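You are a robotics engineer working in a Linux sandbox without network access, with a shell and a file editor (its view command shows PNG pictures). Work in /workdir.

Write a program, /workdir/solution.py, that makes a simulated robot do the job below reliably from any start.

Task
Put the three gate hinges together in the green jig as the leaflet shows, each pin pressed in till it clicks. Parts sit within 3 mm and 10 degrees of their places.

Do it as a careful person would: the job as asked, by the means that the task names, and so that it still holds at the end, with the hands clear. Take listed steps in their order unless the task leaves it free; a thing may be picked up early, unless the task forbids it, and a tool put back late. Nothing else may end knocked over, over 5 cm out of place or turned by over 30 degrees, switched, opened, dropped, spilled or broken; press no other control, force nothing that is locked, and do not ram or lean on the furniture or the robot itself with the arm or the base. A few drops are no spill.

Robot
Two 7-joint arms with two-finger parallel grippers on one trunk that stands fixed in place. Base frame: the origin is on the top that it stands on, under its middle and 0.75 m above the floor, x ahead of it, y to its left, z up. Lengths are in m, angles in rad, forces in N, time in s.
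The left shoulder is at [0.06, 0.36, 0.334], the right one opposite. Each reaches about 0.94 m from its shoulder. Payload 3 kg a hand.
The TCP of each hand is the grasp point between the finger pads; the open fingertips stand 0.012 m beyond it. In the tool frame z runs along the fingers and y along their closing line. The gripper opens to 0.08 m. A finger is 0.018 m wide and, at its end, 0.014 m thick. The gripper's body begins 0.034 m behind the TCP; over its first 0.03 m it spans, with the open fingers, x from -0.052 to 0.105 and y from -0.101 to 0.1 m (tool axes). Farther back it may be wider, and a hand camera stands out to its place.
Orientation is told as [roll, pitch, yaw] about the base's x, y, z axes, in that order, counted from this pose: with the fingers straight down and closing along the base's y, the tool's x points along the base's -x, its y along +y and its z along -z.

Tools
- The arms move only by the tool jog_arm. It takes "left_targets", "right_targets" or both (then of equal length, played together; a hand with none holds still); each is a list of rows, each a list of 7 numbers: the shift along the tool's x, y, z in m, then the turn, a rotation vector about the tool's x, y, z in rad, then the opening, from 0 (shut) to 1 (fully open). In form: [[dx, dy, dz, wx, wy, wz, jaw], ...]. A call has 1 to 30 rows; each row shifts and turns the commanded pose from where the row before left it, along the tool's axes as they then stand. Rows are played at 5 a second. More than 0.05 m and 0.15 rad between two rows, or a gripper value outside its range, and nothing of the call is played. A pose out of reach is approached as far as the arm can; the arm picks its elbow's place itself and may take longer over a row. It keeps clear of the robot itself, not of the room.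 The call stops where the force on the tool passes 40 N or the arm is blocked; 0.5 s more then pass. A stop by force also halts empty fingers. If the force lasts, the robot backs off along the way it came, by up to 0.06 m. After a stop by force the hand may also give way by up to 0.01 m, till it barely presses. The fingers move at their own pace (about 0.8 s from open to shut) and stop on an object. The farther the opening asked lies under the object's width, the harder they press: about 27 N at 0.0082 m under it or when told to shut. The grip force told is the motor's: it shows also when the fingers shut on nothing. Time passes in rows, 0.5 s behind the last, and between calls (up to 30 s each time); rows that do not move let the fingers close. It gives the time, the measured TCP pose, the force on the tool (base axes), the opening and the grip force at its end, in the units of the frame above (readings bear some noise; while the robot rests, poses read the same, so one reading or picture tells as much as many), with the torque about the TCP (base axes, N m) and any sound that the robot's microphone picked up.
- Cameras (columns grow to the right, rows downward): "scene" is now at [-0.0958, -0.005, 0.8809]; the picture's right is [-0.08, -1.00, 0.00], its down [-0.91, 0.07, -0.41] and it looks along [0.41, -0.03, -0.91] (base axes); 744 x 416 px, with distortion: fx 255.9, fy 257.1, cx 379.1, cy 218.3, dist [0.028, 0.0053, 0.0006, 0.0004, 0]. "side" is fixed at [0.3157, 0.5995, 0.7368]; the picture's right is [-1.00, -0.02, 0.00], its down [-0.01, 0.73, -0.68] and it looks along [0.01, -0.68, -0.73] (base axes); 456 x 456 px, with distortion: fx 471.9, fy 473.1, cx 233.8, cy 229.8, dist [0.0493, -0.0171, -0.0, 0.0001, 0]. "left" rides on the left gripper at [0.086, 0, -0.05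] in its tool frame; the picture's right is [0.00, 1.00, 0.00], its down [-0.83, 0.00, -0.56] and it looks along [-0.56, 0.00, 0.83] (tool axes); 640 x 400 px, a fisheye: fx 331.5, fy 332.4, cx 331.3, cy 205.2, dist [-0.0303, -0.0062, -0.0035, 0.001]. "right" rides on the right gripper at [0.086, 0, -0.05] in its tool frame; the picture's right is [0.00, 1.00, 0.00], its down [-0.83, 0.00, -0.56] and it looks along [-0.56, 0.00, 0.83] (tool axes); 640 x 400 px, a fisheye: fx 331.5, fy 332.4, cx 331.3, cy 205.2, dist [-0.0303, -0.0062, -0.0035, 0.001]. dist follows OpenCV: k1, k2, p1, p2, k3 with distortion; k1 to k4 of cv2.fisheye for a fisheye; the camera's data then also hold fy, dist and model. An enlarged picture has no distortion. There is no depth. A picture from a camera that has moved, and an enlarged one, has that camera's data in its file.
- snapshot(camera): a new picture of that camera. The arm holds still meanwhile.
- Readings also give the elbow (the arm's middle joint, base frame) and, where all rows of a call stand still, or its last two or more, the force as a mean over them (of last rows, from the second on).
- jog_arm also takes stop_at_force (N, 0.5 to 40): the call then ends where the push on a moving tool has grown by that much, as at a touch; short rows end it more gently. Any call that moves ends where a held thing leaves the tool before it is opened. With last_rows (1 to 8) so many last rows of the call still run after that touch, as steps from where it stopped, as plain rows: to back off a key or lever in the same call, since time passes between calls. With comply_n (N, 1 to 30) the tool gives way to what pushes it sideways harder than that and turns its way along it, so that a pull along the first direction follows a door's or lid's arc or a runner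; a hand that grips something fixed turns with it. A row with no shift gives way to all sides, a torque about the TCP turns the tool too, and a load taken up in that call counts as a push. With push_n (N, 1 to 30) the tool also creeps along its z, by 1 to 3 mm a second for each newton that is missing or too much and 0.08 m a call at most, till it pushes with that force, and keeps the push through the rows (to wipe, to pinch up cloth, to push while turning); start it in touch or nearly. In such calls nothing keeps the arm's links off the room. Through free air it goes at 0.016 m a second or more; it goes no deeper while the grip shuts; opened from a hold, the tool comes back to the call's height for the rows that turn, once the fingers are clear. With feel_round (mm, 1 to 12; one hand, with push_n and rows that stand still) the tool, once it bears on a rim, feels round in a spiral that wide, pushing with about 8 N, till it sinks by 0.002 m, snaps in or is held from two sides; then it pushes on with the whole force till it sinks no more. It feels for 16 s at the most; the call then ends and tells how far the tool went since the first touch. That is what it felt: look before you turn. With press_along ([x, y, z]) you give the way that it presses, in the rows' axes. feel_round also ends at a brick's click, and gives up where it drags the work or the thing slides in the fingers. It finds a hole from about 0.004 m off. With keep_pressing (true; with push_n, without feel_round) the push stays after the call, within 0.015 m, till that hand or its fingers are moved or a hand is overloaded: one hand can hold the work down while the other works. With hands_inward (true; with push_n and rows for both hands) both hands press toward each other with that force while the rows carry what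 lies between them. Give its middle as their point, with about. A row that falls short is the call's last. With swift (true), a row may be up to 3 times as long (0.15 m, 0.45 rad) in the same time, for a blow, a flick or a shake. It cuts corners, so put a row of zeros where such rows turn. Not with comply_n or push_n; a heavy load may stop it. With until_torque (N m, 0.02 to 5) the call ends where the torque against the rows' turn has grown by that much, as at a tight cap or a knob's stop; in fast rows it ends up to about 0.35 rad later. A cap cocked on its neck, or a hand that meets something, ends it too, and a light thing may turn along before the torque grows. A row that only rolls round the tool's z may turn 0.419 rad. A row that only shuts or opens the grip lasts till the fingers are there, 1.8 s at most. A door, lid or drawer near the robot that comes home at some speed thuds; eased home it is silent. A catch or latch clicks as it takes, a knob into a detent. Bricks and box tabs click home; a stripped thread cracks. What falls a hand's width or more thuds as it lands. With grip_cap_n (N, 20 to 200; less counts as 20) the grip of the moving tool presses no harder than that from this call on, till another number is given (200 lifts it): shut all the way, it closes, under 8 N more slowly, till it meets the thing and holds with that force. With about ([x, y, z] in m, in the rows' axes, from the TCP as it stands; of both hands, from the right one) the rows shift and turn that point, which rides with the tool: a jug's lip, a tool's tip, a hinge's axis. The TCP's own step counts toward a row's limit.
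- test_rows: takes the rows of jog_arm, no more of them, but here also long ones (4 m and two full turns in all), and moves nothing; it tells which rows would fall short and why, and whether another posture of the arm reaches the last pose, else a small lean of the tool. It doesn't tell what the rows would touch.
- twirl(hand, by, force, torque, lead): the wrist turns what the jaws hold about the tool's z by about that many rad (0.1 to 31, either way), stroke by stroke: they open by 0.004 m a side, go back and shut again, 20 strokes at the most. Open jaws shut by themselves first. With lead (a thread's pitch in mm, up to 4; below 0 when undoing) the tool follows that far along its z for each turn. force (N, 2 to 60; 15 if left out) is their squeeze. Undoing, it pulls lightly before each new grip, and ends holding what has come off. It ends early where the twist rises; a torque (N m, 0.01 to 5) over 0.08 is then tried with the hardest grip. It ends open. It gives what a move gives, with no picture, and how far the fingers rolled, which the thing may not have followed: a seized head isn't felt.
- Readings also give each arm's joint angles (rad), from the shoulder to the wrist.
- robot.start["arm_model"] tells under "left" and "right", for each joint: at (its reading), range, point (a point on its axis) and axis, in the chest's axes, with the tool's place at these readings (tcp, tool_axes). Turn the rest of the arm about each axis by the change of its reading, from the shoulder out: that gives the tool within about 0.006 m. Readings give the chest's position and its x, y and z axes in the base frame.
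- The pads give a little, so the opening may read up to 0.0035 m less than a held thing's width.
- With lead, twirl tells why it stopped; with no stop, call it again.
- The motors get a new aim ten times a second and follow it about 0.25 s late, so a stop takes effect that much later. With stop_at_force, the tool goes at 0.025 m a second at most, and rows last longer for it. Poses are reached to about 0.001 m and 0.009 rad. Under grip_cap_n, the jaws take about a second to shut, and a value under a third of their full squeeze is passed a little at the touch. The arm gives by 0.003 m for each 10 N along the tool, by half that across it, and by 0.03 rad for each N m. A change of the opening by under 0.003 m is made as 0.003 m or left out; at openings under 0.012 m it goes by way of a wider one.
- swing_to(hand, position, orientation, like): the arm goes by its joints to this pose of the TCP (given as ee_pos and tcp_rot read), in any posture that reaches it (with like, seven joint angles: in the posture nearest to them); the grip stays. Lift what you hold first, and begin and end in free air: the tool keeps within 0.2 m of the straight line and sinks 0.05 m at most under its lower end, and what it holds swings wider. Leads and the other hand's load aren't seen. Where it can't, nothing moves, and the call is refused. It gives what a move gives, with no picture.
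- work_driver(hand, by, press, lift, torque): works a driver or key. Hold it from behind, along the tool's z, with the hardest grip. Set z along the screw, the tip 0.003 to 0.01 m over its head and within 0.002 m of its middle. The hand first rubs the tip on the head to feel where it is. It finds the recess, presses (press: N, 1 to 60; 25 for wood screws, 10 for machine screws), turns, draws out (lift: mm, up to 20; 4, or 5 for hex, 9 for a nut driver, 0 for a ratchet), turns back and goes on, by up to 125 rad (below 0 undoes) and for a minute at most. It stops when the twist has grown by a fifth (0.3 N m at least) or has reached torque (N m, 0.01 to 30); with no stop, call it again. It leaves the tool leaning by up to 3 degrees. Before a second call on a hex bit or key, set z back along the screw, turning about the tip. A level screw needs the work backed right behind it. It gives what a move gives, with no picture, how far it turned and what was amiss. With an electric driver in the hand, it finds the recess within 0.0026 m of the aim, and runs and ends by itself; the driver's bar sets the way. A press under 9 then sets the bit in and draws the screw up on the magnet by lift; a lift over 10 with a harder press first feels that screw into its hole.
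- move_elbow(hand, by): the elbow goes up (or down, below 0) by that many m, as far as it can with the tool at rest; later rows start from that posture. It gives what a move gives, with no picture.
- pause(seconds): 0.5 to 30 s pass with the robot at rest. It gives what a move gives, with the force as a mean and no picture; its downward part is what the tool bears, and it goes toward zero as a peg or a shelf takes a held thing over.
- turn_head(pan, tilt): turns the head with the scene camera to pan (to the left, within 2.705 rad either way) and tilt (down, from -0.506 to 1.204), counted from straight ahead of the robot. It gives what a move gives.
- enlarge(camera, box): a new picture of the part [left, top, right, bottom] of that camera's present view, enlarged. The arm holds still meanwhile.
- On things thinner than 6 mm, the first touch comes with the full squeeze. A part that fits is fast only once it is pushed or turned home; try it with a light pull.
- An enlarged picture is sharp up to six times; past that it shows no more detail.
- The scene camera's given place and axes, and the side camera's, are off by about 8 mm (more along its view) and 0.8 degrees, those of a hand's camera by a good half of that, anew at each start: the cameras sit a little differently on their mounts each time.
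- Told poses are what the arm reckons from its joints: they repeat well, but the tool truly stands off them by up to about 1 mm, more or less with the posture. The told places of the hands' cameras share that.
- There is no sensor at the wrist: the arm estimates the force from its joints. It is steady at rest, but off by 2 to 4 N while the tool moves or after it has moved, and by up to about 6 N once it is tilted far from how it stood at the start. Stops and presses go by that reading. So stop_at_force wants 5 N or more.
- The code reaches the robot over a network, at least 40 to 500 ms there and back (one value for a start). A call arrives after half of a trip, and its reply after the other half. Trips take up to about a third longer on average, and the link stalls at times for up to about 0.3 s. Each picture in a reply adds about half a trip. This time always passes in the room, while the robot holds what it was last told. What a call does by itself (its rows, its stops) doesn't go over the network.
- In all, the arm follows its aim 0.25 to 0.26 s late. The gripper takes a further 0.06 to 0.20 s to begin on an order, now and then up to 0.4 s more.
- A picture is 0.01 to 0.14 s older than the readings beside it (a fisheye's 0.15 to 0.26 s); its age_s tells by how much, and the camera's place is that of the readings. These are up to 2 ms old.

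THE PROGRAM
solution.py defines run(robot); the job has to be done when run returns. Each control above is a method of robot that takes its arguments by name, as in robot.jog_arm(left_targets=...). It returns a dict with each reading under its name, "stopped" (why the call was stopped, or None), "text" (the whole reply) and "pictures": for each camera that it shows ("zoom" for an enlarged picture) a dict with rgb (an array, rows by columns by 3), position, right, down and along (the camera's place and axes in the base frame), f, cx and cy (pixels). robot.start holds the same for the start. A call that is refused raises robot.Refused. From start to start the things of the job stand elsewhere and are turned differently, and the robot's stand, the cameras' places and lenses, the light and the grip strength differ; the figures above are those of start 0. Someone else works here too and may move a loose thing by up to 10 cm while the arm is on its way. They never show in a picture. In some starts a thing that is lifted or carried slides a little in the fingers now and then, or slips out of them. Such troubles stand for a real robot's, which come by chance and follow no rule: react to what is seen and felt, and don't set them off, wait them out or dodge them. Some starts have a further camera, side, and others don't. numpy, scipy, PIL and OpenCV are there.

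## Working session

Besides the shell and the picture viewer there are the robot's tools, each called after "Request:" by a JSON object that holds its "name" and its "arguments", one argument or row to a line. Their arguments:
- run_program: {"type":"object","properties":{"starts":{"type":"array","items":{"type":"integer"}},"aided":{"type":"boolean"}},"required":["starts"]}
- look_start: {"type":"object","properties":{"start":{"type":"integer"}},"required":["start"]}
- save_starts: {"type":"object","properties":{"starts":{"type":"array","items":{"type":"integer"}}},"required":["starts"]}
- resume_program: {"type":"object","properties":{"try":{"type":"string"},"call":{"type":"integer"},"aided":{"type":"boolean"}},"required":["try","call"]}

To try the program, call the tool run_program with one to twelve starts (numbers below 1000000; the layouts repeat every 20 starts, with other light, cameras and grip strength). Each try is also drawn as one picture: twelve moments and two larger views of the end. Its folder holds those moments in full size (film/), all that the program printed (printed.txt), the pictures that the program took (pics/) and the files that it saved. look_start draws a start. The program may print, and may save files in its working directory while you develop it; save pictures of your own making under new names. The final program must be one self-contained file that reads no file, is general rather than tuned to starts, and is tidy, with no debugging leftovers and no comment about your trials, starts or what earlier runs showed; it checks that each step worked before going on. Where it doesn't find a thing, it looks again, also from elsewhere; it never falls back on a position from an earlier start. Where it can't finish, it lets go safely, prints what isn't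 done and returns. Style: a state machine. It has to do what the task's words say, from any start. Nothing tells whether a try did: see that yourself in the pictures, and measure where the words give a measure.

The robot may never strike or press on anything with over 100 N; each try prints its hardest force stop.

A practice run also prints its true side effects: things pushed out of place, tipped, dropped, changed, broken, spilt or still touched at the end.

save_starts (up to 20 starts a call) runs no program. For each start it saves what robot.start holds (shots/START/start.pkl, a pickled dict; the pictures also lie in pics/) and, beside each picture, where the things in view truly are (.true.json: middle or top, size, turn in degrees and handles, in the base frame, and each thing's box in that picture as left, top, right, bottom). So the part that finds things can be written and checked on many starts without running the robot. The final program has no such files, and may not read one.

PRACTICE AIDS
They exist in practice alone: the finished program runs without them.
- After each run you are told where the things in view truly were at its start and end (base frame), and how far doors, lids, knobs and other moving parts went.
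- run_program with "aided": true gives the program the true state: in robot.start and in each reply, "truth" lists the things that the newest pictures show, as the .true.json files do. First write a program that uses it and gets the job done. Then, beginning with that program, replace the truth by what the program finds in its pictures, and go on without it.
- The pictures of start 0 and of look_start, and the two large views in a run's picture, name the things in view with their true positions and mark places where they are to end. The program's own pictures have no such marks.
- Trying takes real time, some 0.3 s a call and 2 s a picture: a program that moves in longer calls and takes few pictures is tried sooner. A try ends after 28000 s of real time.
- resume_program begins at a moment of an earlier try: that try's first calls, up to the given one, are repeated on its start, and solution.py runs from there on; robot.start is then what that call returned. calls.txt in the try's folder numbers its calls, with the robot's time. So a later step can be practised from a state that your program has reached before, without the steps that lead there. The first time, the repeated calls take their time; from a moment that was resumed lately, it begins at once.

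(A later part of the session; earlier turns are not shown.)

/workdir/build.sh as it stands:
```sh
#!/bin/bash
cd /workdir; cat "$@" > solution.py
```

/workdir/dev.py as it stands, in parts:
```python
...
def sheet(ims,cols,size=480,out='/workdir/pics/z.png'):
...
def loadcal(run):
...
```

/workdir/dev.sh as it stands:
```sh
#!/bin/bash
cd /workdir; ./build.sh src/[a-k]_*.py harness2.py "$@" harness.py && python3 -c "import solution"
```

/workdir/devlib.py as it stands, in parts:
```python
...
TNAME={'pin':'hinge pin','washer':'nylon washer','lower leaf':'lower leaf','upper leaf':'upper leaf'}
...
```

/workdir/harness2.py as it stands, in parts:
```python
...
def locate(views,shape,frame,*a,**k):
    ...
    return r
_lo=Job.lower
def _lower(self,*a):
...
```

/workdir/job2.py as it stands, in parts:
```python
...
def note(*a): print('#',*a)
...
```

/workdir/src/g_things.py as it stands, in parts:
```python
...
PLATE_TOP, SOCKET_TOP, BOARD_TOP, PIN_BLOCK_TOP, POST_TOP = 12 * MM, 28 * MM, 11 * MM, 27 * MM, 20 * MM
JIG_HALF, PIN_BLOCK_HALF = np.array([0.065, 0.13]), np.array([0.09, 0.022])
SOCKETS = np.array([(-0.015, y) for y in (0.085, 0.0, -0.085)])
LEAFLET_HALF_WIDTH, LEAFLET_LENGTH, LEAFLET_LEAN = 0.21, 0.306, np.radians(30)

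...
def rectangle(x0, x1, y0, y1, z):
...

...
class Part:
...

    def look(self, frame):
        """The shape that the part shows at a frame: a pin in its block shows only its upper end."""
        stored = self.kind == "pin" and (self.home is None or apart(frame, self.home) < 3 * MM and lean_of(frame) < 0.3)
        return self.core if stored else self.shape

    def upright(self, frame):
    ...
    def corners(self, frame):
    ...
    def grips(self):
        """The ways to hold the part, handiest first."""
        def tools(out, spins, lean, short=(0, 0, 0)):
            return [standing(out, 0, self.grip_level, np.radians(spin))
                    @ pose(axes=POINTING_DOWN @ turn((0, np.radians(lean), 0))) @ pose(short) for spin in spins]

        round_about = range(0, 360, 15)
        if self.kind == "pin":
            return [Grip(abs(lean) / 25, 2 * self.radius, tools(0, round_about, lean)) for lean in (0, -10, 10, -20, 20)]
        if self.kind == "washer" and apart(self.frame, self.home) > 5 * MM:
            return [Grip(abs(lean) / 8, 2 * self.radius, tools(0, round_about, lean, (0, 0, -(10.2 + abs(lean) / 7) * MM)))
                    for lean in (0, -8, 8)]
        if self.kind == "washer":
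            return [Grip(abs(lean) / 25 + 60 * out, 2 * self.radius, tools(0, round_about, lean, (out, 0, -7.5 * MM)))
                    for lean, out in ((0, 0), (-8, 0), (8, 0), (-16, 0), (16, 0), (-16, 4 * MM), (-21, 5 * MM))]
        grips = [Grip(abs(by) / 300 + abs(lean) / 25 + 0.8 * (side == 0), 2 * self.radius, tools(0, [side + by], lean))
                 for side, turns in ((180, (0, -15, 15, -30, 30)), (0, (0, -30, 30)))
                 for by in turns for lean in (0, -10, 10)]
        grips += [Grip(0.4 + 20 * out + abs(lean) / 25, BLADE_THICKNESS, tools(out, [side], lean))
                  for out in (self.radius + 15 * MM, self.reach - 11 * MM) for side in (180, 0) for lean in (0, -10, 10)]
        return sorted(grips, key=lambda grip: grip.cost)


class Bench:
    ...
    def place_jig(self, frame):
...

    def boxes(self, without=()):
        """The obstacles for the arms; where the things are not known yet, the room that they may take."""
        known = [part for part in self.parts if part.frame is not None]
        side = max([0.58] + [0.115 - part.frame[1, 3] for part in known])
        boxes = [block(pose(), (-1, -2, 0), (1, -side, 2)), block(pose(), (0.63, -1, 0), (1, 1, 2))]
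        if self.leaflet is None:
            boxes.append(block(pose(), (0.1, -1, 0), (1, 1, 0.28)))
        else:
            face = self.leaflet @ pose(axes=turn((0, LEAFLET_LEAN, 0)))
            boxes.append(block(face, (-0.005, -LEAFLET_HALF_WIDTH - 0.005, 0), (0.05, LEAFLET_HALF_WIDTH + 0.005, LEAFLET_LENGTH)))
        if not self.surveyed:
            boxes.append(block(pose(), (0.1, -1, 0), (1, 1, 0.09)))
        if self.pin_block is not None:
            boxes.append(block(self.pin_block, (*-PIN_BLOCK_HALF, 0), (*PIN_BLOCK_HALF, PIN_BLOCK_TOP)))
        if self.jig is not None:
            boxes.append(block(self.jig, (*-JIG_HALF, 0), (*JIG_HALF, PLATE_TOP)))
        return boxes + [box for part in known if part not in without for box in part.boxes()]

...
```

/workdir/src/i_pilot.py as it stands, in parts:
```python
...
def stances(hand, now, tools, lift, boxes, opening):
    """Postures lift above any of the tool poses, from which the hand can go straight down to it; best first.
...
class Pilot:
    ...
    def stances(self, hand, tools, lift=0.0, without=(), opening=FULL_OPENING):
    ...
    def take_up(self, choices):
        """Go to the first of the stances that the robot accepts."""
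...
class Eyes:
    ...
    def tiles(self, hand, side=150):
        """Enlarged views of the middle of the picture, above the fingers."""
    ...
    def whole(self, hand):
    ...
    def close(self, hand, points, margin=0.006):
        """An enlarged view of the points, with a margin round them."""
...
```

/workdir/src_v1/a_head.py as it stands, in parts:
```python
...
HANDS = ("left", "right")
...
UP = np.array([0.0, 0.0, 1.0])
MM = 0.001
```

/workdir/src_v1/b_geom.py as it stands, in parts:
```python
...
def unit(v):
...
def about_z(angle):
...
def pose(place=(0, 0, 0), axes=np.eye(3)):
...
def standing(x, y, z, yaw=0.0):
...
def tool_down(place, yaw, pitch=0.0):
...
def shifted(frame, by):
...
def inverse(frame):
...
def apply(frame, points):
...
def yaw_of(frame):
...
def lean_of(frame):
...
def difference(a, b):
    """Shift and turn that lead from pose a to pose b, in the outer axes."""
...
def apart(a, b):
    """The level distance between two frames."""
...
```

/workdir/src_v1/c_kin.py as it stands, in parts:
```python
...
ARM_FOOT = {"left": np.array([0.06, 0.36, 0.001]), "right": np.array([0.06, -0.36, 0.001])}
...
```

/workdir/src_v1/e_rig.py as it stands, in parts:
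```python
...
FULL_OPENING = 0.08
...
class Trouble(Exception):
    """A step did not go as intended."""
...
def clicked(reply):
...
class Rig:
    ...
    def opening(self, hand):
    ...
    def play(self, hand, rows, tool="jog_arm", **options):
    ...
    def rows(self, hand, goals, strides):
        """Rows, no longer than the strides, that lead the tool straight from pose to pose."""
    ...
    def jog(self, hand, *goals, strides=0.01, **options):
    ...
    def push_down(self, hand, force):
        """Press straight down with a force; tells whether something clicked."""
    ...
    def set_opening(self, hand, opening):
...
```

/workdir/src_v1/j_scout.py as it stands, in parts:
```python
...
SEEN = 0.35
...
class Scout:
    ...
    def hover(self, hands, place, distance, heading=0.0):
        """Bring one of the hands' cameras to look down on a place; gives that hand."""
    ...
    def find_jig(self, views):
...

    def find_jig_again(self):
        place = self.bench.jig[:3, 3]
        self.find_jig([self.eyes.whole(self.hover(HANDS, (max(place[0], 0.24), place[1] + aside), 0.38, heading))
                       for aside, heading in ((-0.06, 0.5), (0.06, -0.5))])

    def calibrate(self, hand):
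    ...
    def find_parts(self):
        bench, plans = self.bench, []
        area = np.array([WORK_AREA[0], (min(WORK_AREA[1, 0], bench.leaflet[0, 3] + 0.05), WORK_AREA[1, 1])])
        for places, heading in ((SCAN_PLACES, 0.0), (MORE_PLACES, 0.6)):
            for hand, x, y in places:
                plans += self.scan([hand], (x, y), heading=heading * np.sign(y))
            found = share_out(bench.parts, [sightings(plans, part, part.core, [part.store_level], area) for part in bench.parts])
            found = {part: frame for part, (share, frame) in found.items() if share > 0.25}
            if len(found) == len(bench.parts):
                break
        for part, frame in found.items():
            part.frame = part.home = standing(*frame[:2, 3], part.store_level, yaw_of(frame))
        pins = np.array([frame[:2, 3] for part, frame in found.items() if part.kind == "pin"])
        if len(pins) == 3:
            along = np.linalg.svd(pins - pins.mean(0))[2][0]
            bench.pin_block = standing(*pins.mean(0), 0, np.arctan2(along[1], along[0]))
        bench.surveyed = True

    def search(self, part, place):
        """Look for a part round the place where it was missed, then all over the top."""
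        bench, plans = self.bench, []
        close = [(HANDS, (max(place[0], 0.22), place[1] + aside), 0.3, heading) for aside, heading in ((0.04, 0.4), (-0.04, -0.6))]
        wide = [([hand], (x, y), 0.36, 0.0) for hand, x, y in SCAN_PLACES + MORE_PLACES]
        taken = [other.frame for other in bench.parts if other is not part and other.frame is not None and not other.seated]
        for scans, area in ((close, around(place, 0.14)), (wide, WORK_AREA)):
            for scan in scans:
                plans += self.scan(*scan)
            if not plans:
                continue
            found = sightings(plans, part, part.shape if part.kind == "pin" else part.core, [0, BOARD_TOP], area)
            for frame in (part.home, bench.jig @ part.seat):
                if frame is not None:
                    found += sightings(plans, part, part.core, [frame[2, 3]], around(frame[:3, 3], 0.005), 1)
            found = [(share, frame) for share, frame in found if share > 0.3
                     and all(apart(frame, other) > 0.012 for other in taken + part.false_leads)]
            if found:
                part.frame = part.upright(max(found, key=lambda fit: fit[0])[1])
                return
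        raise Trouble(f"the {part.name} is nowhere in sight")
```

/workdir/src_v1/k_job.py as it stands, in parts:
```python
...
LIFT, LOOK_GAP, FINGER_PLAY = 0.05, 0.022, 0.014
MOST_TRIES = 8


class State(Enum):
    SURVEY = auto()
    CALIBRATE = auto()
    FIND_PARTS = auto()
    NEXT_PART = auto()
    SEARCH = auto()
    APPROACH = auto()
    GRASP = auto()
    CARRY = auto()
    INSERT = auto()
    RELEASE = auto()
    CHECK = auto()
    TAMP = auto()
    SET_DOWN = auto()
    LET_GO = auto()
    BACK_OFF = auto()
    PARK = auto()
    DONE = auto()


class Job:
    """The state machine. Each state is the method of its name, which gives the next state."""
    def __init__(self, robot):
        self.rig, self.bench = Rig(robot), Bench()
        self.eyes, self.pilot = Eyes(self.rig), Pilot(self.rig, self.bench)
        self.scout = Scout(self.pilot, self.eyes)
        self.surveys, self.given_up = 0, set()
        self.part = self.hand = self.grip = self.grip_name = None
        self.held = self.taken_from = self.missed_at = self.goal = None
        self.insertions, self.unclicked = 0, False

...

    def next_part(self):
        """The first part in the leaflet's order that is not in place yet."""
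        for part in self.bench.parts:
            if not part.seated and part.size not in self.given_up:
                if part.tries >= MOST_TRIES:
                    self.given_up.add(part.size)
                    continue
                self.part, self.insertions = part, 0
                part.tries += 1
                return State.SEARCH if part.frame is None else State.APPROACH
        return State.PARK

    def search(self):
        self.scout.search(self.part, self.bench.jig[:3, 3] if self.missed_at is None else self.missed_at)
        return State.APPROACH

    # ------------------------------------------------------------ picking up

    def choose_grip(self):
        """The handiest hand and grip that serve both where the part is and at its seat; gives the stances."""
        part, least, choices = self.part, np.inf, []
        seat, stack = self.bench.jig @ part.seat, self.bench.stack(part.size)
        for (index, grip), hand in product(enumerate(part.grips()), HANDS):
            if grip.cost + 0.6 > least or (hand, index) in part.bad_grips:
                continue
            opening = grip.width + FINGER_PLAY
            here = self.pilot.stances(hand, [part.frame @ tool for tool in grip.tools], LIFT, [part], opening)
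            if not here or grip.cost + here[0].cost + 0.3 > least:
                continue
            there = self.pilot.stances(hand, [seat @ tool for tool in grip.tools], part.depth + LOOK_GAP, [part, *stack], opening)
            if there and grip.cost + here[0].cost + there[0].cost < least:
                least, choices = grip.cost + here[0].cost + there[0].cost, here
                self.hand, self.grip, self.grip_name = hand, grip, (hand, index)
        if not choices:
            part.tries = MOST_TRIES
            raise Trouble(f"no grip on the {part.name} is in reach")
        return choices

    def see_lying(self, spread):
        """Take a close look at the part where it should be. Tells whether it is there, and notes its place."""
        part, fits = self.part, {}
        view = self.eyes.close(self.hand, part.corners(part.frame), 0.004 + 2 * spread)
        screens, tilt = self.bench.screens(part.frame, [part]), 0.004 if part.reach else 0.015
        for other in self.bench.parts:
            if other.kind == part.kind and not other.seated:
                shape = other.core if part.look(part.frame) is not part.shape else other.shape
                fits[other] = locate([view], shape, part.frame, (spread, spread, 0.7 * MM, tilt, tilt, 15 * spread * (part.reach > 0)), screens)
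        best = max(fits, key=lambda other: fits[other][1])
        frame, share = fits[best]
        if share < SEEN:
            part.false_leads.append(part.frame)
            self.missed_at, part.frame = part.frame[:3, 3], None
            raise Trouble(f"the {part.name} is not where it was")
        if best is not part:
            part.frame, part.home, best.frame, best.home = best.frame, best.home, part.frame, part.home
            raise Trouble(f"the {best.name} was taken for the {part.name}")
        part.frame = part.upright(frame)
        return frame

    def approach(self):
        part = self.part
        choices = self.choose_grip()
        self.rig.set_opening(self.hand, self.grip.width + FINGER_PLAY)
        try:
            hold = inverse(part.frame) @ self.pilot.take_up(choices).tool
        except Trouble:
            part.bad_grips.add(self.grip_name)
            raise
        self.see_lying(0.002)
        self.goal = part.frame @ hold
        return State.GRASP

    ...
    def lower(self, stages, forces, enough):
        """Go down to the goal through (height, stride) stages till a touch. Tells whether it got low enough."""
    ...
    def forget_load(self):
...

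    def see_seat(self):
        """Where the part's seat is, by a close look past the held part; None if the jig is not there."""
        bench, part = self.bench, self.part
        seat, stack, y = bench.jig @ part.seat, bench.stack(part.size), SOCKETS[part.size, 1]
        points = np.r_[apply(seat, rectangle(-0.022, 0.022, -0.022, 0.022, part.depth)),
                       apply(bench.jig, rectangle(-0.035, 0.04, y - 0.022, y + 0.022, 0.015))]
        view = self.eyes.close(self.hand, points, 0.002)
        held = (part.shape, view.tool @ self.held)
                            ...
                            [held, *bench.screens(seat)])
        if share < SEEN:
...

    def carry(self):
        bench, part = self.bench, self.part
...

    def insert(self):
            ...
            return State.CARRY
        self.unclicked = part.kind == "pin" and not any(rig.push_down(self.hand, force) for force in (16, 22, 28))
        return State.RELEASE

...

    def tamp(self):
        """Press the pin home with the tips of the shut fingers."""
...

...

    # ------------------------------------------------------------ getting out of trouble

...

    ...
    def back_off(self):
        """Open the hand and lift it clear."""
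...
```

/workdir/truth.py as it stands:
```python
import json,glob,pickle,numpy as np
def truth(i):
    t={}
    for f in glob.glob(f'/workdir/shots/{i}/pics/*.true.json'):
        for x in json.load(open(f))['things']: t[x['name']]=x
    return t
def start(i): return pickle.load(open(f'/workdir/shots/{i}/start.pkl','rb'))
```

```bash
cd /workdir && cat > ed.py <<'E'
def sub(f,a,b,n=1):
    f='/workdir/src/'+f if '/' not in f and f[1]=='_' else f
    s=open(f).read(); assert s.count(a)>=1,(f,a); assert n==0 or s.count(a)==1,('many',f,a); open(f,'w').write(s.replace(a,b))
def between(f,a,b,new):
    f='/workdir/src/'+f if '/' not in f and f[1]=='_' else f
    s=open(f).read(); i=s.index(a); j=s.index(b,i) if b else len(s); open(f,'w').write(s[:i]+new+s[j:])
E
python3 - <<'E'
from ed import *
f='k_job.py'
sub(f,"MOST_TRIES = 8\n","MOST_TRIES = 12\nFOOT_ROOM = 0.15\n")
sub(f,"    APPROACH = auto()\n","    SLIDE_BOARD = auto()\n    APPROACH = auto()\n")
sub(f,"    PARK = auto()\n","    INSPECT = auto()\n    PARK = auto()\n")
sub(f,"        self.surveys, self.given_up = 0, set()\n","        self.surveys, self.inspections, self.slid, self.given_up = 0, 0, False, set()\n")
between(f,"    def next_part(self):","    # ------------------------------------------------------------ picking up",'''    def next_part(self):
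        """The first part in the leaflet's order that is not in place yet."""
        bench = self.bench
        for part in bench.parts:
            if part.tries >= MOST_TRIES and not part.seated:
                self.given_up.add(part.size)
            if part.seated or part.size in self.given_up:
                continue
            self.part, self.insertions = part, 0
            part.tries += 1
            if part.frame is None:
                return State.SEARCH
            if part.kind == "pin" and apart(part.frame, bench.jig @ part.seat) < 4 * MM:
                return State.TAMP
            cramped = part.kind == "washer" and not self.slid and bench.room_for_washers() < FOOT_ROOM
            return State.SLIDE_BOARD if cramped else State.APPROACH
        return State.INSPECT if self.inspections < 3 else State.PARK

    def search(self):
        place = self.bench.jig[:3, 3] if self.missed_at is None else self.missed_at
        self.bench.note(self.part, self.scout.search(self.part, place))
        return State.NEXT_PART

    def slide_board(self):
        """Push the pin board a little away from the arm's foot, so that a hand gets at the washers."""
        bench, rig, gap = self.bench, self.rig, 0.011
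        self.slid, away = True, bench.pin_block[:3, 1]
        length = gap + min(0.035, FOOT_ROOM + 0.02 - bench.room_for_washers())
        place = apply(bench.pin_block, (0, -PIN_BLOCK_HALF[1] - gap - FINGER_WIDTH / 2, BOARD_TOP + FINGERTIP + 5 * MM))
        tools = [tool_down(place, yaw_of(bench.pin_block) + side * np.pi / 2, pitch)
                 for side in (-1, 1) for pitch in (0, -0.17, 0.17)]
        self.take_up_either(tools, LIFT, [], FULL_OPENING)
        if not self.lower([(0.03, 0.01), (0, 0.005)], (8,), 2.5 * MM):
            raise Trouble("the fingers do not get behind the pin block")
        rig.jog(self.hand, shifted(self.goal, length * away), strides=0.002, stop_at_force=15)
        tool = rig.tool(self.hand)
        bench.shift_pin_board(max(0, difference(self.goal, tool)[:3] @ away - gap) * away)
        rig.jog(self.hand, shifted(tool, -0.006 * away), shifted(tool, LIFT * UP - 0.006 * away))
        return State.NEXT_PART

    def take_up_either(self, tools, lift, without, opening):
        """Bring the handier of the empty hands to lift above one of the tool poses, which becomes the goal."""
        choices = [stance for hand in HANDS for stance in self.pilot.stances(hand, tools, lift, without, opening)]
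        stance = self.pilot.take_up(sorted(choices, key=lambda stance: stance.cost))
        self.hand, self.goal = stance.hand, stance.tool
        self.rig.set_opening(self.hand, opening)

''')
between(f,"    def see_seat(self):","    def carry(self):",'''    def see_socket(self, part):
        """A close view of the part's place in the jig, and the jig's frame in it; None if the jig is not there."""
        bench, y = self.bench, SOCKETS[part.size, 1]
        seat, top = bench.jig @ part.seat, part.height if self.held is None else part.depth
        points = np.r_[apply(seat, rectangle(-0.022, 0.022, -0.022, 0.022, top)),
                       apply(bench.jig, rectangle(-0.035, 0.04, y - 0.022, y + 0.022, 0.015))]
        view = self.eyes.close(self.hand, np.r_[points, part.corners(seat)] if self.held is None else points, 0.002)
        screens = bench.screens(seat) + ([] if self.held is None else [(part.shape, view.tool @ self.held)])
        jig, share = locate([view], bench.jig_shape, bench.jig, (1.5 * MM, 1.5 * MM, 0.7 * MM, 0.003, 0.003, 0.005), screens)
        if share < SEEN:
            return view, None
        if apart(jig, bench.jig) > 2 * MM:
            bench.place_jig(standing(*jig[:2, 3], 0, yaw_of(jig)))
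        return view, jig

    def see_seat(self):
        """Where the part's seat is, by a close look past the held part; None if the jig is not there."""
        bench, part = self.bench, self.part
        view, jig = self.see_socket(part)
        if jig is None:
            return None
        seat, stack = jig @ part.seat, bench.stack(part.size)
        if stack:
            base = stack[min(1, len(stack) - 1)]
            screens = [(part.shape, view.tool @ self.held), (bench.jig_shape, jig)]
            screens += [(other.shape, jig @ other.seat) for other in stack if other is not base]
            spreads = (0.6 * MM, 0.6 * MM, (1.5 if base.kind == "pin" else 0.4) * MM, 0.01, 0.01, 0.02 * (base.reach > 0))
            frame, share = locate([view], base.shape, jig @ base.seat, spreads, screens)
            if share > SEEN:
                seat[:2, 3] = apply(frame, base.height * UP)[:2]
        return seat

''')
between(f,"    def tamp(self):","    # ------------------------------------------------------------ getting out of trouble",'''    def press_home(self, forces):
        """Press down, harder each time; tells whether the pin clicked."""
        return any(self.rig.push_down(self.hand, force) for force in forces)

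    def tamp(self):
        """Press the pin home with the tips of the shut fingers."""
        rig, part = self.rig, self.part
        top = apply(self.bench.jig @ part.seat, (part.height + FINGERTIP) * UP)
        tools = [tool_down(top, yaw) for yaw in np.arange(24) * np.pi / 12]
        self.take_up_either(tools, 0.03, [*self.bench.stack(part.size), part], 0.0)
        self.lower([(0.008, 0.005), (0, 0.002)], (10,), 0.01)
        self.press_home((22, 30))
        rig.jog(self.hand, shifted(self.goal, 0.03 * UP))
        rig.set_opening(self.hand, 0.04)
        return State.CHECK

    def see_in_jig(self, part):
        """Look how the part sits in the jig, and note it."""
        bench = self.bench
        view, jig = self.see_socket(part)
        if jig is None:
            self.hand = self.scout.find_jig_again()
            view, jig = self.see_socket(part)
        if jig is None:
            raise Trouble("the jig is not in sight")
        seat = jig @ part.seat
        frame, share = locate([view], part.shape, seat, (MM, MM, 2 * MM, 0.015, 0.015, 0.04 * (part.reach > 0)),
                              [(bench.jig_shape, jig), *bench.screens(seat, [part])])
        bench.note(part, bench.jig @ inverse(jig) @ frame if share > SEEN else None)
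        if not part.seated:
            self.missed_at = seat[:3, 3]
            print(f"The {part.name} does not sit as it should.")

    def check(self):
        self.see_in_jig(self.part)
        return State.NEXT_PART

    def inspect(self):
        """Look at each hinge once more, now that all are done."""
        bench = self.bench
        self.inspections += 1
        tops = [bench.stack(size)[-1] for size in range(3) if bench.stack(size)]
        self.hand = self.scout.hover(HANDS, bench.jig[:3, 3], 0.36)
        for part in tops:
            self.see_in_jig(part)
        return State.PARK if all(part.seated for part in tops) else State.NEXT_PART

''')
sub(f,'''not any(rig.push_down(self.hand, force) for force in (16, 22, 28))''','''not self.press_home((16, 22, 28))''')
sub(f,'''            self.rig.set_opening(self.hand, self.grip.width + FINGER_PLAY)
            tool =''','''            self.rig.set_opening(self.hand, max(self.rig.aim[self.hand], self.rig.opening(self.hand) + 0.01, 0.03))
            tool =''')
f='g_things.py'
sub(f,'''    def boxes(self, without=()):
        """The obstacles''','''    def note(self, part, frame):
        """Note where a part was seen (None: nowhere), and whether that is its place in the jig."""
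        part.frame, part.seated = frame, False
        if frame is not None:
            gap = difference(self.jig @ part.seat, frame)
            turned = part.reach and np.linalg.norm(gap[3:]) > np.radians(6)
            part.seated = np.linalg.norm(gap[:2]) < 2.5 * MM and abs(gap[2]) < 2 * MM and not turned

    def room_for_washers(self):
        """How near the washers on the pin board are to the foot of an arm."""
        washers = [part.frame for part in self.parts if part.kind == "washer" and part.stored()]
        if self.pin_block is None or not washers:
            return np.inf
        return min(apart(frame, pose(foot)) for frame in washers for foot in ARM_FOOT.values())

    def shift_pin_board(self, by):
        self.pin_block = shifted(self.pin_block, by)
        for part in self.parts:
            if not part.reach and part.home is not None:
                if part.stored():
                    part.frame = shifted(part.frame, by)
                part.home = shifted(part.home, by)

    def boxes(self, without=()):
        """The obstacles''')
sub(f,'''    def look(self, frame):
        """The shape that the part shows at a frame: a pin in its block shows only its upper end."""
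        stored = self.kind == "pin" and (self.home is None or apart(frame, self.home) < 3 * MM and lean_of(frame) < 0.3)
        return self.core if stored else self.shape
''','''    def stored(self):
        """Whether the part stands where it was laid out."""
        known = self.frame is not None and self.home is not None
        return known and apart(self.frame, self.home) < 5 * MM and lean_of(self.frame) < 0.3
''')
sub(f,'''if self.kind == "washer" and apart(self.frame, self.home) > 5 * MM:''','''if self.kind == "washer" and not self.stored():''')
sub(f,"LEAFLET_HALF_WIDTH, LEAFLET_LENGTH","FINGER_WIDTH, FINGERTIP = 18 * MM, 12 * MM\nLEAFLET_HALF_WIDTH, LEAFLET_LENGTH",0)
s=open('src/g_things.py').read(); assert s.count('FINGER_WIDTH, FINGERTIP')==1
sub('k_job.py',"other.core if part.look(part.frame) is not part.shape else other.shape","other.core if part.kind == \"pin\" and part.stored() else other.shape")
f='j_scout.py'
sub(f,'''        self.find_jig([self.eyes.whole(self.hover(HANDS, (max(place[0], 0.24), place[1] + aside), 0.38, heading))
                       for aside, heading in ((-0.06, 0.5), (0.06, -0.5))])
''','''        views = []
        for aside, heading in ((-0.06, 0.5), (0.03, -0.5)):
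            hand = self.hover(HANDS, (max(place[0], 0.24), place[1] + aside), 0.38, heading)
            views.append(self.eyes.whole(hand))
        self.find_jig(views)
        return hand
''')
sub(f,'''    def find_jig_again(self):
''','''    def find_jig_again(self):
        """Look for the jig round its last place; gives the hand that stays above it."""
''')
sub(f,'''        pins = np.array([frame[:2, 3] for part, frame in found.items() if part.kind == "pin"])
        if len(pins) == 3:
            along = np.linalg.svd(pins - pins.mean(0))[2][0]
            bench.pin_block = standing(*pins.mean(0), 0, np.arctan2(along[1], along[0]))
''','''        pins = np.array([frame[:2, 3] for part, frame in found.items() if part.kind == "pin"])
        if len(pins) == 3:
            across = np.linalg.svd(pins - pins.mean(0))[2][1]
            across *= np.sign(across[0])
            bench.pin_block = standing(*pins.mean(0), 0, np.arctan2(-across[0], across[1]))
''')
sub(f,'''                part.frame = part.upright(max(found, key=lambda fit: fit[0])[1])
                return
''','''                return part.upright(max(found, key=lambda fit: fit[0])[1])
''')
E
sed -i 's/^_lo=Job.lower/_nt=Bench.note\ndef _note(self,p,f):\n    _nt(self,p,f); print("# note",p.name,None if f is None else mm(difference(self.jig@p.seat,f)),p.seated)\nBench.note=_note\n_lo=Job.lower/' harness2.py; ./dev.sh; grep -n "def way_out" -A16 src/k_job.py
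```

```text
55:    def way_out(self, state, trouble):
56-        """The state that follows a step which went wrong."""
57-        if state is State.PARK:
58-            return State.DONE
59-        if self.part is None:
60-            return State.SURVEY if self.surveys < 3 else State.PARK
61-        if isinstance(trouble, Slipped):
62-            self.missed_at, self.part.frame = self.rig.tool(self.hand)[:3, 3], None
63-            self.forget_load()
64-        if self.held is not None:
65-            return State.LET_GO if state is State.SET_DOWN else State.SET_DOWN
66-        if state is State.SEARCH:
67-            self.part.tries += MOST_TRIES // 2
68-        return State.NEXT_PART if state in (State.SEARCH, State.BACK_OFF) else State.BACK_OFF
69-
70-    # ------------------------------------------------------------ getting to know the bench
71-
```

```bash
cd /workdir && cat > drop1.py <<'E'

_rng=np.random.default_rng(int(abs(_sys.modules[__name__].__dict__.get('SEED',1))))
def _drop(self):
    rig,part,hand=self.rig,self.part,self.hand
    rng=np.random.default_rng(int(rig.reading['time_s']*10))
    tool=rig.tool(hand); mode='still' if rng.uniform()<.3 else 'moving'
    if mode=='moving':
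        to=self.bench.jig@part.seat; d=(to[:3,3]-tool[:3,3])*(1,1,0)*rng.uniform(.3,.9)+rng.normal(size=3)*(.02,.02,0)
        try:
            T=shifted(tool,d-0.04*unit(d)+rng.uniform(0,.03)*UP)
            self.pilot.take_up(self.pilot.stances(hand,[pose(T[:3,3],about_z(a)@T[:3,:3]) for a in np.arange(8)*np.pi/4],opening=.04))
            rig.aim[hand]=self.grip.width+.012
            rig.play(hand,rig.rows(hand,[shifted(rig.tool(hand),.08*unit(d))],.025))
        except Trouble as e: print(e)
    rig.set_opening(hand,self.grip.width+.014)
    place=rig.tool(hand)[:3,3]; self.forget_load(); part.frame=None; part.seated=False
    self.back_off()
    print('# DROP',part.name,mode,place,'call',self.rig.robot.n)
    for aside,heading in ((0.04,0.4),(-0.04,-0.6)):
        h=self.scout.hover(HANDS,(max(place[0],.22),place[1]+aside),.3,heading); self.eyes.tiles(h)
    print('# END',self.rig.robot.n)
    self.eyes.whole(h)
    part.dropped=True
    return State.NEXT_PART
Job.carry=_drop
def _next(self):
    for k in (0,4,8,11,3,7,1,5,9,6,2,10):
        part=self.bench.parts[k]
        if not hasattr(part,'dropped') and part.tries<1 and part.frame is not None:
            self.part=part; part.tries+=1; return State.APPROACH
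    return State.PARK
Job.next_part=_next
E
./dev.sh drop1.py
```

```text
(no output)
```

Request:
{"name": "run_program", "arguments": {
  "starts": [1,2,4,12],
  "aided": true
}}

```text
start 1: the program ran to its end; ended at 558 s after 540 calls; force stops 0; side effects: none; picture: runs/022_start1/film.png
truly, at the start (base frame, m): hinge jig middle [0.255, -0.033, 0.014], turned 86.0 degrees; small lower leaf middle [0.239, 0.196, 0.032], turned -96.0 degrees; small nylon washer middle [0.292, -0.36, 0.023], turned -81.0 degrees; small upper leaf middle [0.385, 0.323, 0.039], turned -96.0 degrees; medium lower leaf middle [0.256, 0.335, 0.036], turned -96.0 degrees; medium nylon washer middle [0.275, -0.241, 0.023], turned -81.0 degrees; medium upper leaf middle [0.375, 0.253, 0.043], turned -96.0 degrees; large lower leaf middle [0.253, 0.265, 0.039], turned -96.0 degrees; large nylon washer middle [0.284, -0.301, 0.023], turned -81.0 degrees; large upper leaf middle [0.365, 0.184, 0.048], turned -96.0 degrees; small hinge pin middle [0.363, -0.289, 0.037], turned 9.0 degrees; medium hinge pin middle [0.372, -0.348, 0.037], turned 9.0 degrees; large hinge pin middle [0.354, -0.229, 0.037], turned 9.0 degrees; hinge leaflet middle [0.552, 0.033, 0.133], turned -88.0 degrees; hinge leaf board middle [0.31, 0.26, 0.006], turned -96.0 degrees; hinge pin board middle [0.323, -0.295, 0.014], turned -81.0 degrees
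truly, at the end (base frame, m): hinge jig middle [0.255, -0.033, 0.014], turned 86.0 degrees; small lower leaf middle [0.236, 0.156, 0.018], turned 158.0 degrees; small nylon washer middle [0.257, -0.256, 0.014], turned -124.0 degrees; small upper leaf middle [0.299, 0.144, 0.014], turned 110.0 degrees; medium lower leaf middle [0.259, 0.014, 0.037], turned -141.0 degrees; medium nylon washer middle [0.266, -0.224, 0.018], turned -81.0 degrees; medium upper leaf middle [0.335, 0.148, 0.061], turned -97.0 degrees; large lower leaf middle [0.3, 0.166, 0.026], turned 136.0 degrees; large nylon washer middle [0.284, -0.301, 0.023], turned -81.0 degrees; large upper leaf middle [0.359, 0.13, 0.024], turned -44.0 degrees; small hinge pin middle [0.397, -0.02, 0.006], turned -120.0 degrees; medium hinge pin middle [0.453, -0.129, 0.007], turned 6.0 degrees; large hinge pin middle [0.304, -0.085, 0.038], turned 9.0 degrees

start 2: the program ran to its end; ended at 560 s after 542 calls; force stops 0; side effects: none; picture: runs/022_start2/film.png
truly, at the start (base frame, m): hinge jig middle [0.316, -0.022, 0.014], turned -14.0 degrees; small lower leaf middle [0.235, 0.187, 0.032], turned -97.0 degrees; small nylon washer middle [0.254, -0.326, 0.023], turned -99.0 degrees; small upper leaf middle [0.383, 0.31, 0.039], turned -97.0 degrees; medium lower leaf middle [0.254, 0.325, 0.036], turned -97.0 degrees; medium nylon washer middle [0.273, -0.207, 0.023], turned -99.0 degrees; medium upper leaf middle [0.371, 0.241, 0.043], turned -97.0 degrees; large lower leaf middle [0.25, 0.255, 0.039], turned -97.0 degrees; large nylon washer middle [0.264, -0.267, 0.023], turned -99.0 degrees; large upper leaf middle [0.36, 0.172, 0.048], turned -97.0 degrees;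 small hinge pin middle [0.343, -0.279, 0.037], turned -9.0 degrees; medium hinge pin middle [0.333, -0.339, 0.037], turned -9.0 degrees; large hinge pin middle [0.352, -0.22, 0.037], turned -9.0 degrees; hinge leaflet middle [0.584, -0.038, 0.133], turned -87.0 degrees; hinge leaf board middle [0.306, 0.249, 0.006], turned -97.0 degrees; hinge pin board middle [0.303, -0.273, 0.014], turned -99.0 degrees
truly, at the end (base frame, m):

start 4: the program ran to its end; ended at 561 s after 556 calls; force stops 0; side effects: none; picture: runs/022_start4/film.png
truly, at the start (base frame, m): hinge jig middle [0.27, -0.046, 0.014], turned 37.0 degrees; small lower leaf middle [0.237, 0.197, 0.032], turned -91.0 degrees; small nylon washer middle [0.306, -0.41, 0.023], turned -56.0 degrees; small upper leaf middle [0.373, 0.334, 0.039], turned -91.0 degrees; medium lower leaf middle [0.244, 0.337, 0.036], turned -91.0 degrees; medium nylon washer middle [0.239, -0.311, 0.023], turned -56.0 degrees; medium upper leaf middle [0.368, 0.264, 0.043], turned -91.0 degrees; large lower leaf middle [0.246, 0.267, 0.039], turned -91.0 degrees; large nylon washer middle [0.272, -0.361, 0.023], turned -56.0 degrees; large upper leaf middle [0.363, 0.195, 0.048], turned -91.0 degrees; small hinge pin middle [0.338, -0.315, 0.037], turned 34.0 degrees; medium hinge pin middle [0.372, -0.365, 0.037], turned 34.0 degrees; large hinge pin middle [0.305, -0.266, 0.037], turned 34.0 degrees; hinge leaflet middle [0.58, -0.09, 0.133], turned -97.0 degrees; hinge pin board middle [0.305, -0.338, 0.014], turned -56.0 degrees; hinge leaf board middle [0.303, 0.266, 0.006], turned -91.0 degrees
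truly, at the end (base frame, m): hinge jig middle [0.27, -0.046, 0.014], turned 37.0 degrees; small lower leaf middle [0.244, 0.072, 0.021], turned -122.0 degrees; small nylon washer middle [0.238, -0.287, 0.014], turned -121.0 degrees; small upper leaf middle [0.214, 0.024, 0.035], turned -135.0 degrees; medium lower leaf middle [0.261, 0.208, 0.036], turned -91.0 degrees; medium nylon washer middle [0.286, -0.175, 0.003], turned -115.0 degrees; medium upper leaf middle [0.382, 0.109, 0.023], turned -79.0 degrees; large lower leaf middle [0.291, 0.101, 0.014], turned -18.0 degrees; large nylon washer middle [0.27, -0.301, 0.014], turned -73.0 degrees; large upper leaf middle [0.356, 0.151, 0.019], turned 57.0 degrees; small hinge pin middle [0.289, -0.139, 0.012], turned 39.0 degrees; medium hinge pin middle [0.389, -0.253, 0.007], turned -56.0 degrees; large hinge pin middle [0.305, -0.266, 0.037], turned 37.0 degrees

start 12: the program ran to its end; ended at 489 s after 507 calls; force stops 0; side effects: none; picture: runs/022_start12/film.png
truly, at the start (base frame, m): hinge jig middle [0.297, -0.023, 0.014], turned 34.0 degrees; small lower leaf middle [0.247, 0.176, 0.032], turned -85.0 degrees; small nylon washer middle [0.309, -0.379, 0.023], turned -84.0 degrees; small upper leaf middle [0.367, 0.327, 0.039], turned -85.0 degrees; medium lower leaf middle [0.238, 0.315, 0.036], turned -85.0 degrees; medium nylon washer middle [0.297, -0.26, 0.023], turned -84.0 degrees; medium upper leaf middle [0.37, 0.256, 0.043], turned -85.0 degrees; large lower leaf middle [0.248, 0.246, 0.039], turned -85.0 degrees; large nylon washer middle [0.303, -0.319, 0.023], turned -84.0 degrees; large upper leaf middle [0.373, 0.186, 0.048], turned -85.0 degrees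; small hinge pin middle [0.383, -0.311, 0.037], turned 6.0 degrees; medium hinge pin middle [0.389, -0.371, 0.037], turned 6.0 degrees; large hinge pin middle [0.377, -0.251, 0.037], turned 6.0 degrees; hinge leaflet middle [0.579, -0.055, 0.133], turned -96.0 degrees; hinge leaf board middle [0.305, 0.251, 0.006], turned -85.0 degrees; hinge pin board middle [0.343, -0.315, 0.014], turned -84.0 degrees
truly, at the end (base frame, m): hinge jig middle [0.297, -0.023, 0.014], turned 34.0 degrees; small lower leaf middle [0.247, 0.176, 0.032], turned -85.0 degrees; small nylon washer middle [0.228, -0.186, 0.003], turned 120.0 degrees; small upper leaf middle [0.368, 0.327, 0.039], turned -85.0 degrees; medium lower leaf middle [0.239, 0.315, 0.036], turned -85.0 degrees; medium nylon washer middle [0.308, -0.162, 0.006], turned 11.0 degrees; medium upper leaf middle [0.369, 0.256, 0.043], turned -85.0 degrees; large lower leaf middle [0.248, 0.247, 0.039], turned -85.0 degrees; large nylon washer middle [0.324, -0.15, 0.003], turned -84.0 degrees; large upper leaf middle [0.361, 0.156, 0.048], turned -85.0 degrees; small hinge pin middle [0.327, -0.276, 0.017], turned -85.0 degrees; medium hinge pin middle [0.34, -0.13, 0.007], turned 35.0 degrees; large hinge pin middle [0.377, -0.251, 0.037], turned 6.0 degrees
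```

```bash
cd /workdir && cat > t45.py <<'E'
from dev import *
ims=[]
for s in (1,2,4,12):
    run=f'022_start{s}'; V,t,L=loadcal(run); txt=open(f'runs/{run}/printed.txt').read()
    drops=re.findall(r'# DROP (\w+ [a-z ]+) (still|moving) \[([^\]]*)\] call (\d+)',txt); ends=re.findall(r'# END (\d+)',txt)
    for (name,mode,place,c0),c1 in zip(drops,ends):
        size,kind=name.split(' ',1); tn=size+' '+TNAME[kind]; x=None
        for n,k,r in L[int(c0)+1:int(c1)+2]:
            for y in r.get('truth',[]):
                if y['name']==tn: x=y
        print(s,name,mode[0],np.round(np.array(place.split(),float),2),*((x['centre'],'y',x['yaw'],'t',x['tilt'],x['foot_top_z']) if x else ('unseen',)))
    W=[v for v in V if v.fisheye is not None and v.i>int(drops[0][3])]
    ims+=[np.clip(W[k].image,0,255).astype(np.uint8)[:,120:520] for k in (3,-1)]
sheet(ims,4,400)
E
python3 t45.py
```

```text
1 small lower leaf s [0.22 0.2  0.09] [0.239, 0.196, 0.032] y -96.0 t 0 [0.011, 0.053]
1 medium pin m [ 0.3  -0.12  0.13] [0.304, -0.154, 0.019] y 31.0 t 90 [0.01, 0.028]
1 large washer s [ 0.28 -0.3   0.08] [0.284, -0.301, 0.023] y -81.0 t 0 [0.02, 0.025]
1 large upper leaf s [0.39 0.18 0.11] [0.365, 0.184, 0.048] y -95.0 t 0 [0.011, 0.084]
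1 small pin m [ 0.3  -0.11  0.13] [0.397, -0.02, 0.006] y -120.0 t 90 [-0.002, 0.014]
1 medium washer m [ 0.23 -0.16  0.1 ] [0.266, -0.224, 0.018] y -81.0 t 25 [0.01, 0.026]
1 medium lower leaf m [ 0.25 -0.04  0.13] [0.259, 0.014, 0.037] y -141.0 t 0 [0.012, 0.061]
1 large pin m [ 0.28 -0.01  0.11] [0.304, -0.085, 0.038] y 9.0 t 0 [0.012, 0.064]
1 small upper leaf m [0.31 0.08 0.1 ] [0.32, 0.158, 0.039] y -141.0 t 0 [0.011, 0.067]
1 small washer m [ 0.24 -0.2   0.08] [0.257, -0.256, 0.014] y -124.0 t 0 [0.011, 0.016]
1 large lower leaf m [0.29 0.14 0.11] [0.294, 0.2, 0.046] y 112.0 t 90 [0.005, 0.086]
1 medium upper leaf m [0.33 0.07 0.11] [0.335, 0.148, 0.061] y -97.0 t 6 [0.025, 0.097]
2 small lower leaf m [0.25 0.06 0.11] [0.248, 0.129, 0.021] y -97.0 t 0 [0.0, 0.042]
2 medium pin s [ 0.33 -0.34  0.11] [0.333, -0.338, 0.037] y -9.0 t 0 [0.011, 0.063]
2 large washer m [ 0.38 -0.11  0.1 ] [0.338, -0.167, 0.008] y -112.0 t 27 [-0.001, 0.018]
2 large upper leaf m [ 0.38 -0.02  0.12] [0.349, 0.049, 0.037] y -96.0 t 0 [0.0, 0.073]
2 small pin m [ 0.21 -0.06  0.13] [0.218, -0.143, 0.006] y -60.0 t 90 [-0.002, 0.014]
2 medium washer m [ 0.28 -0.04  0.11] unseen
2 medium lower leaf m [ 0.29 -0.06  0.12] unseen
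2 large pin s [ 0.35 -0.22  0.11] unseen
2 small upper leaf s [0.4  0.31 0.1 ] unseen
2 small washer s [ 0.26 -0.33  0.08] unseen
2 large lower leaf m [ 0.43 -0.02  0.12] unseen
2 medium upper leaf s [0.4  0.24 0.1 ] unseen
4 small lower leaf m [0.2  0.01 0.1 ] [0.248, 0.083, 0.021] y -93.0 t 0 [0.0, 0.042]
4 medium pin m [ 0.35 -0.19  0.12] [0.389, -0.253, 0.007] y -56.0 t 90 [0.0, 0.015]
4 large washer m [ 0.32 -0.23  0.1 ] [0.27, -0.301, 0.014] y -73.0 t 180 [0.011, 0.016]
4 large upper leaf s [0.39 0.19 0.11] [0.363, 0.195, 0.048] y -91.0 t 0 [0.011, 0.084]
4 small pin m [ 0.24 -0.14  0.13] [0.289, -0.139, 0.012] y 39.0 t 75 [-0.002, 0.027]
4 medium washer m [ 0.28 -0.11  0.08] [0.286, -0.175, 0.003] y -115.0 t 180 [0.0, 0.005]
4 medium lower leaf m [0.25 0.13 0.12] [0.261, 0.208, 0.036] y -91.0 t 0 [0.011, 0.06]
4 large pin s [ 0.3  -0.27  0.11] [0.305, -0.266, 0.037] y 37.0 t 0 [0.011, 0.063]
4 small upper leaf m [ 0.2  -0.07  0.11] [0.214, 0.024, 0.035] y -135.0 t 14 [0.0, 0.07]
4 small washer m [ 0.21 -0.23  0.1 ] [0.238, -0.287, 0.014] y -121.0 t 0 [0.011, 0.016]
4 large lower leaf m [0.32 0.14 0.14] [0.318, 0.149, 0.039] y -136.0 t 0 [0.011, 0.067]
4 medium upper leaf m [0.3  0.03 0.11] [0.382, 0.109, 0.023] y -79.0 t 90 [-0.004, 0.051]
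12 small lower leaf s [0.23 0.17 0.1 ] [0.247, 0.176, 0.032] y -85.0 t 0 [0.011, 0.053]
12 medium pin m [ 0.29 -0.02  0.12] [0.34, -0.13, 0.007] y 35.0 t 90 [-0.002, 0.016]
12 large washer m [ 0.33 -0.08  0.08] [0.324, -0.15, 0.003] y -84.0 t 0 [0.0, 0.005]
12 large upper leaf m [0.36 0.08 0.12] [0.361, 0.156, 0.048] y -85.0 t 0 [0.011, 0.084]
12 small pin m [ 0.33 -0.21  0.13] [0.361, -0.27, 0.053] y 5.0 t 0 [0.027, 0.079]
12 medium washer m [ 0.32 -0.1   0.1 ] [0.308, -0.162, 0.006] y 11.0 t 165 [-0.001, 0.012]
12 medium lower leaf s [0.21 0.31 0.1 ] [0.239, 0.315, 0.036] y -85.0 t 0 [0.011, 0.06]
12 small upper leaf s [0.39 0.33 0.1 ] [0.368, 0.327, 0.039] y -85.0 t 0 [0.011, 0.067]
12 small washer m [ 0.22 -0.15  0.11] [0.228, -0.186, 0.003] y 120.0 t 180 [0.0, 0.005]
12 large lower leaf s [0.22 0.24 0.11] [0.248, 0.247, 0.039] y -85.0 t 0 [0.011, 0.067]
12 medium upper leaf s [0.39 0.26 0.1 ] [0.369, 0.256, 0.043] y -85.0 t 0 [0.011, 0.076]
```

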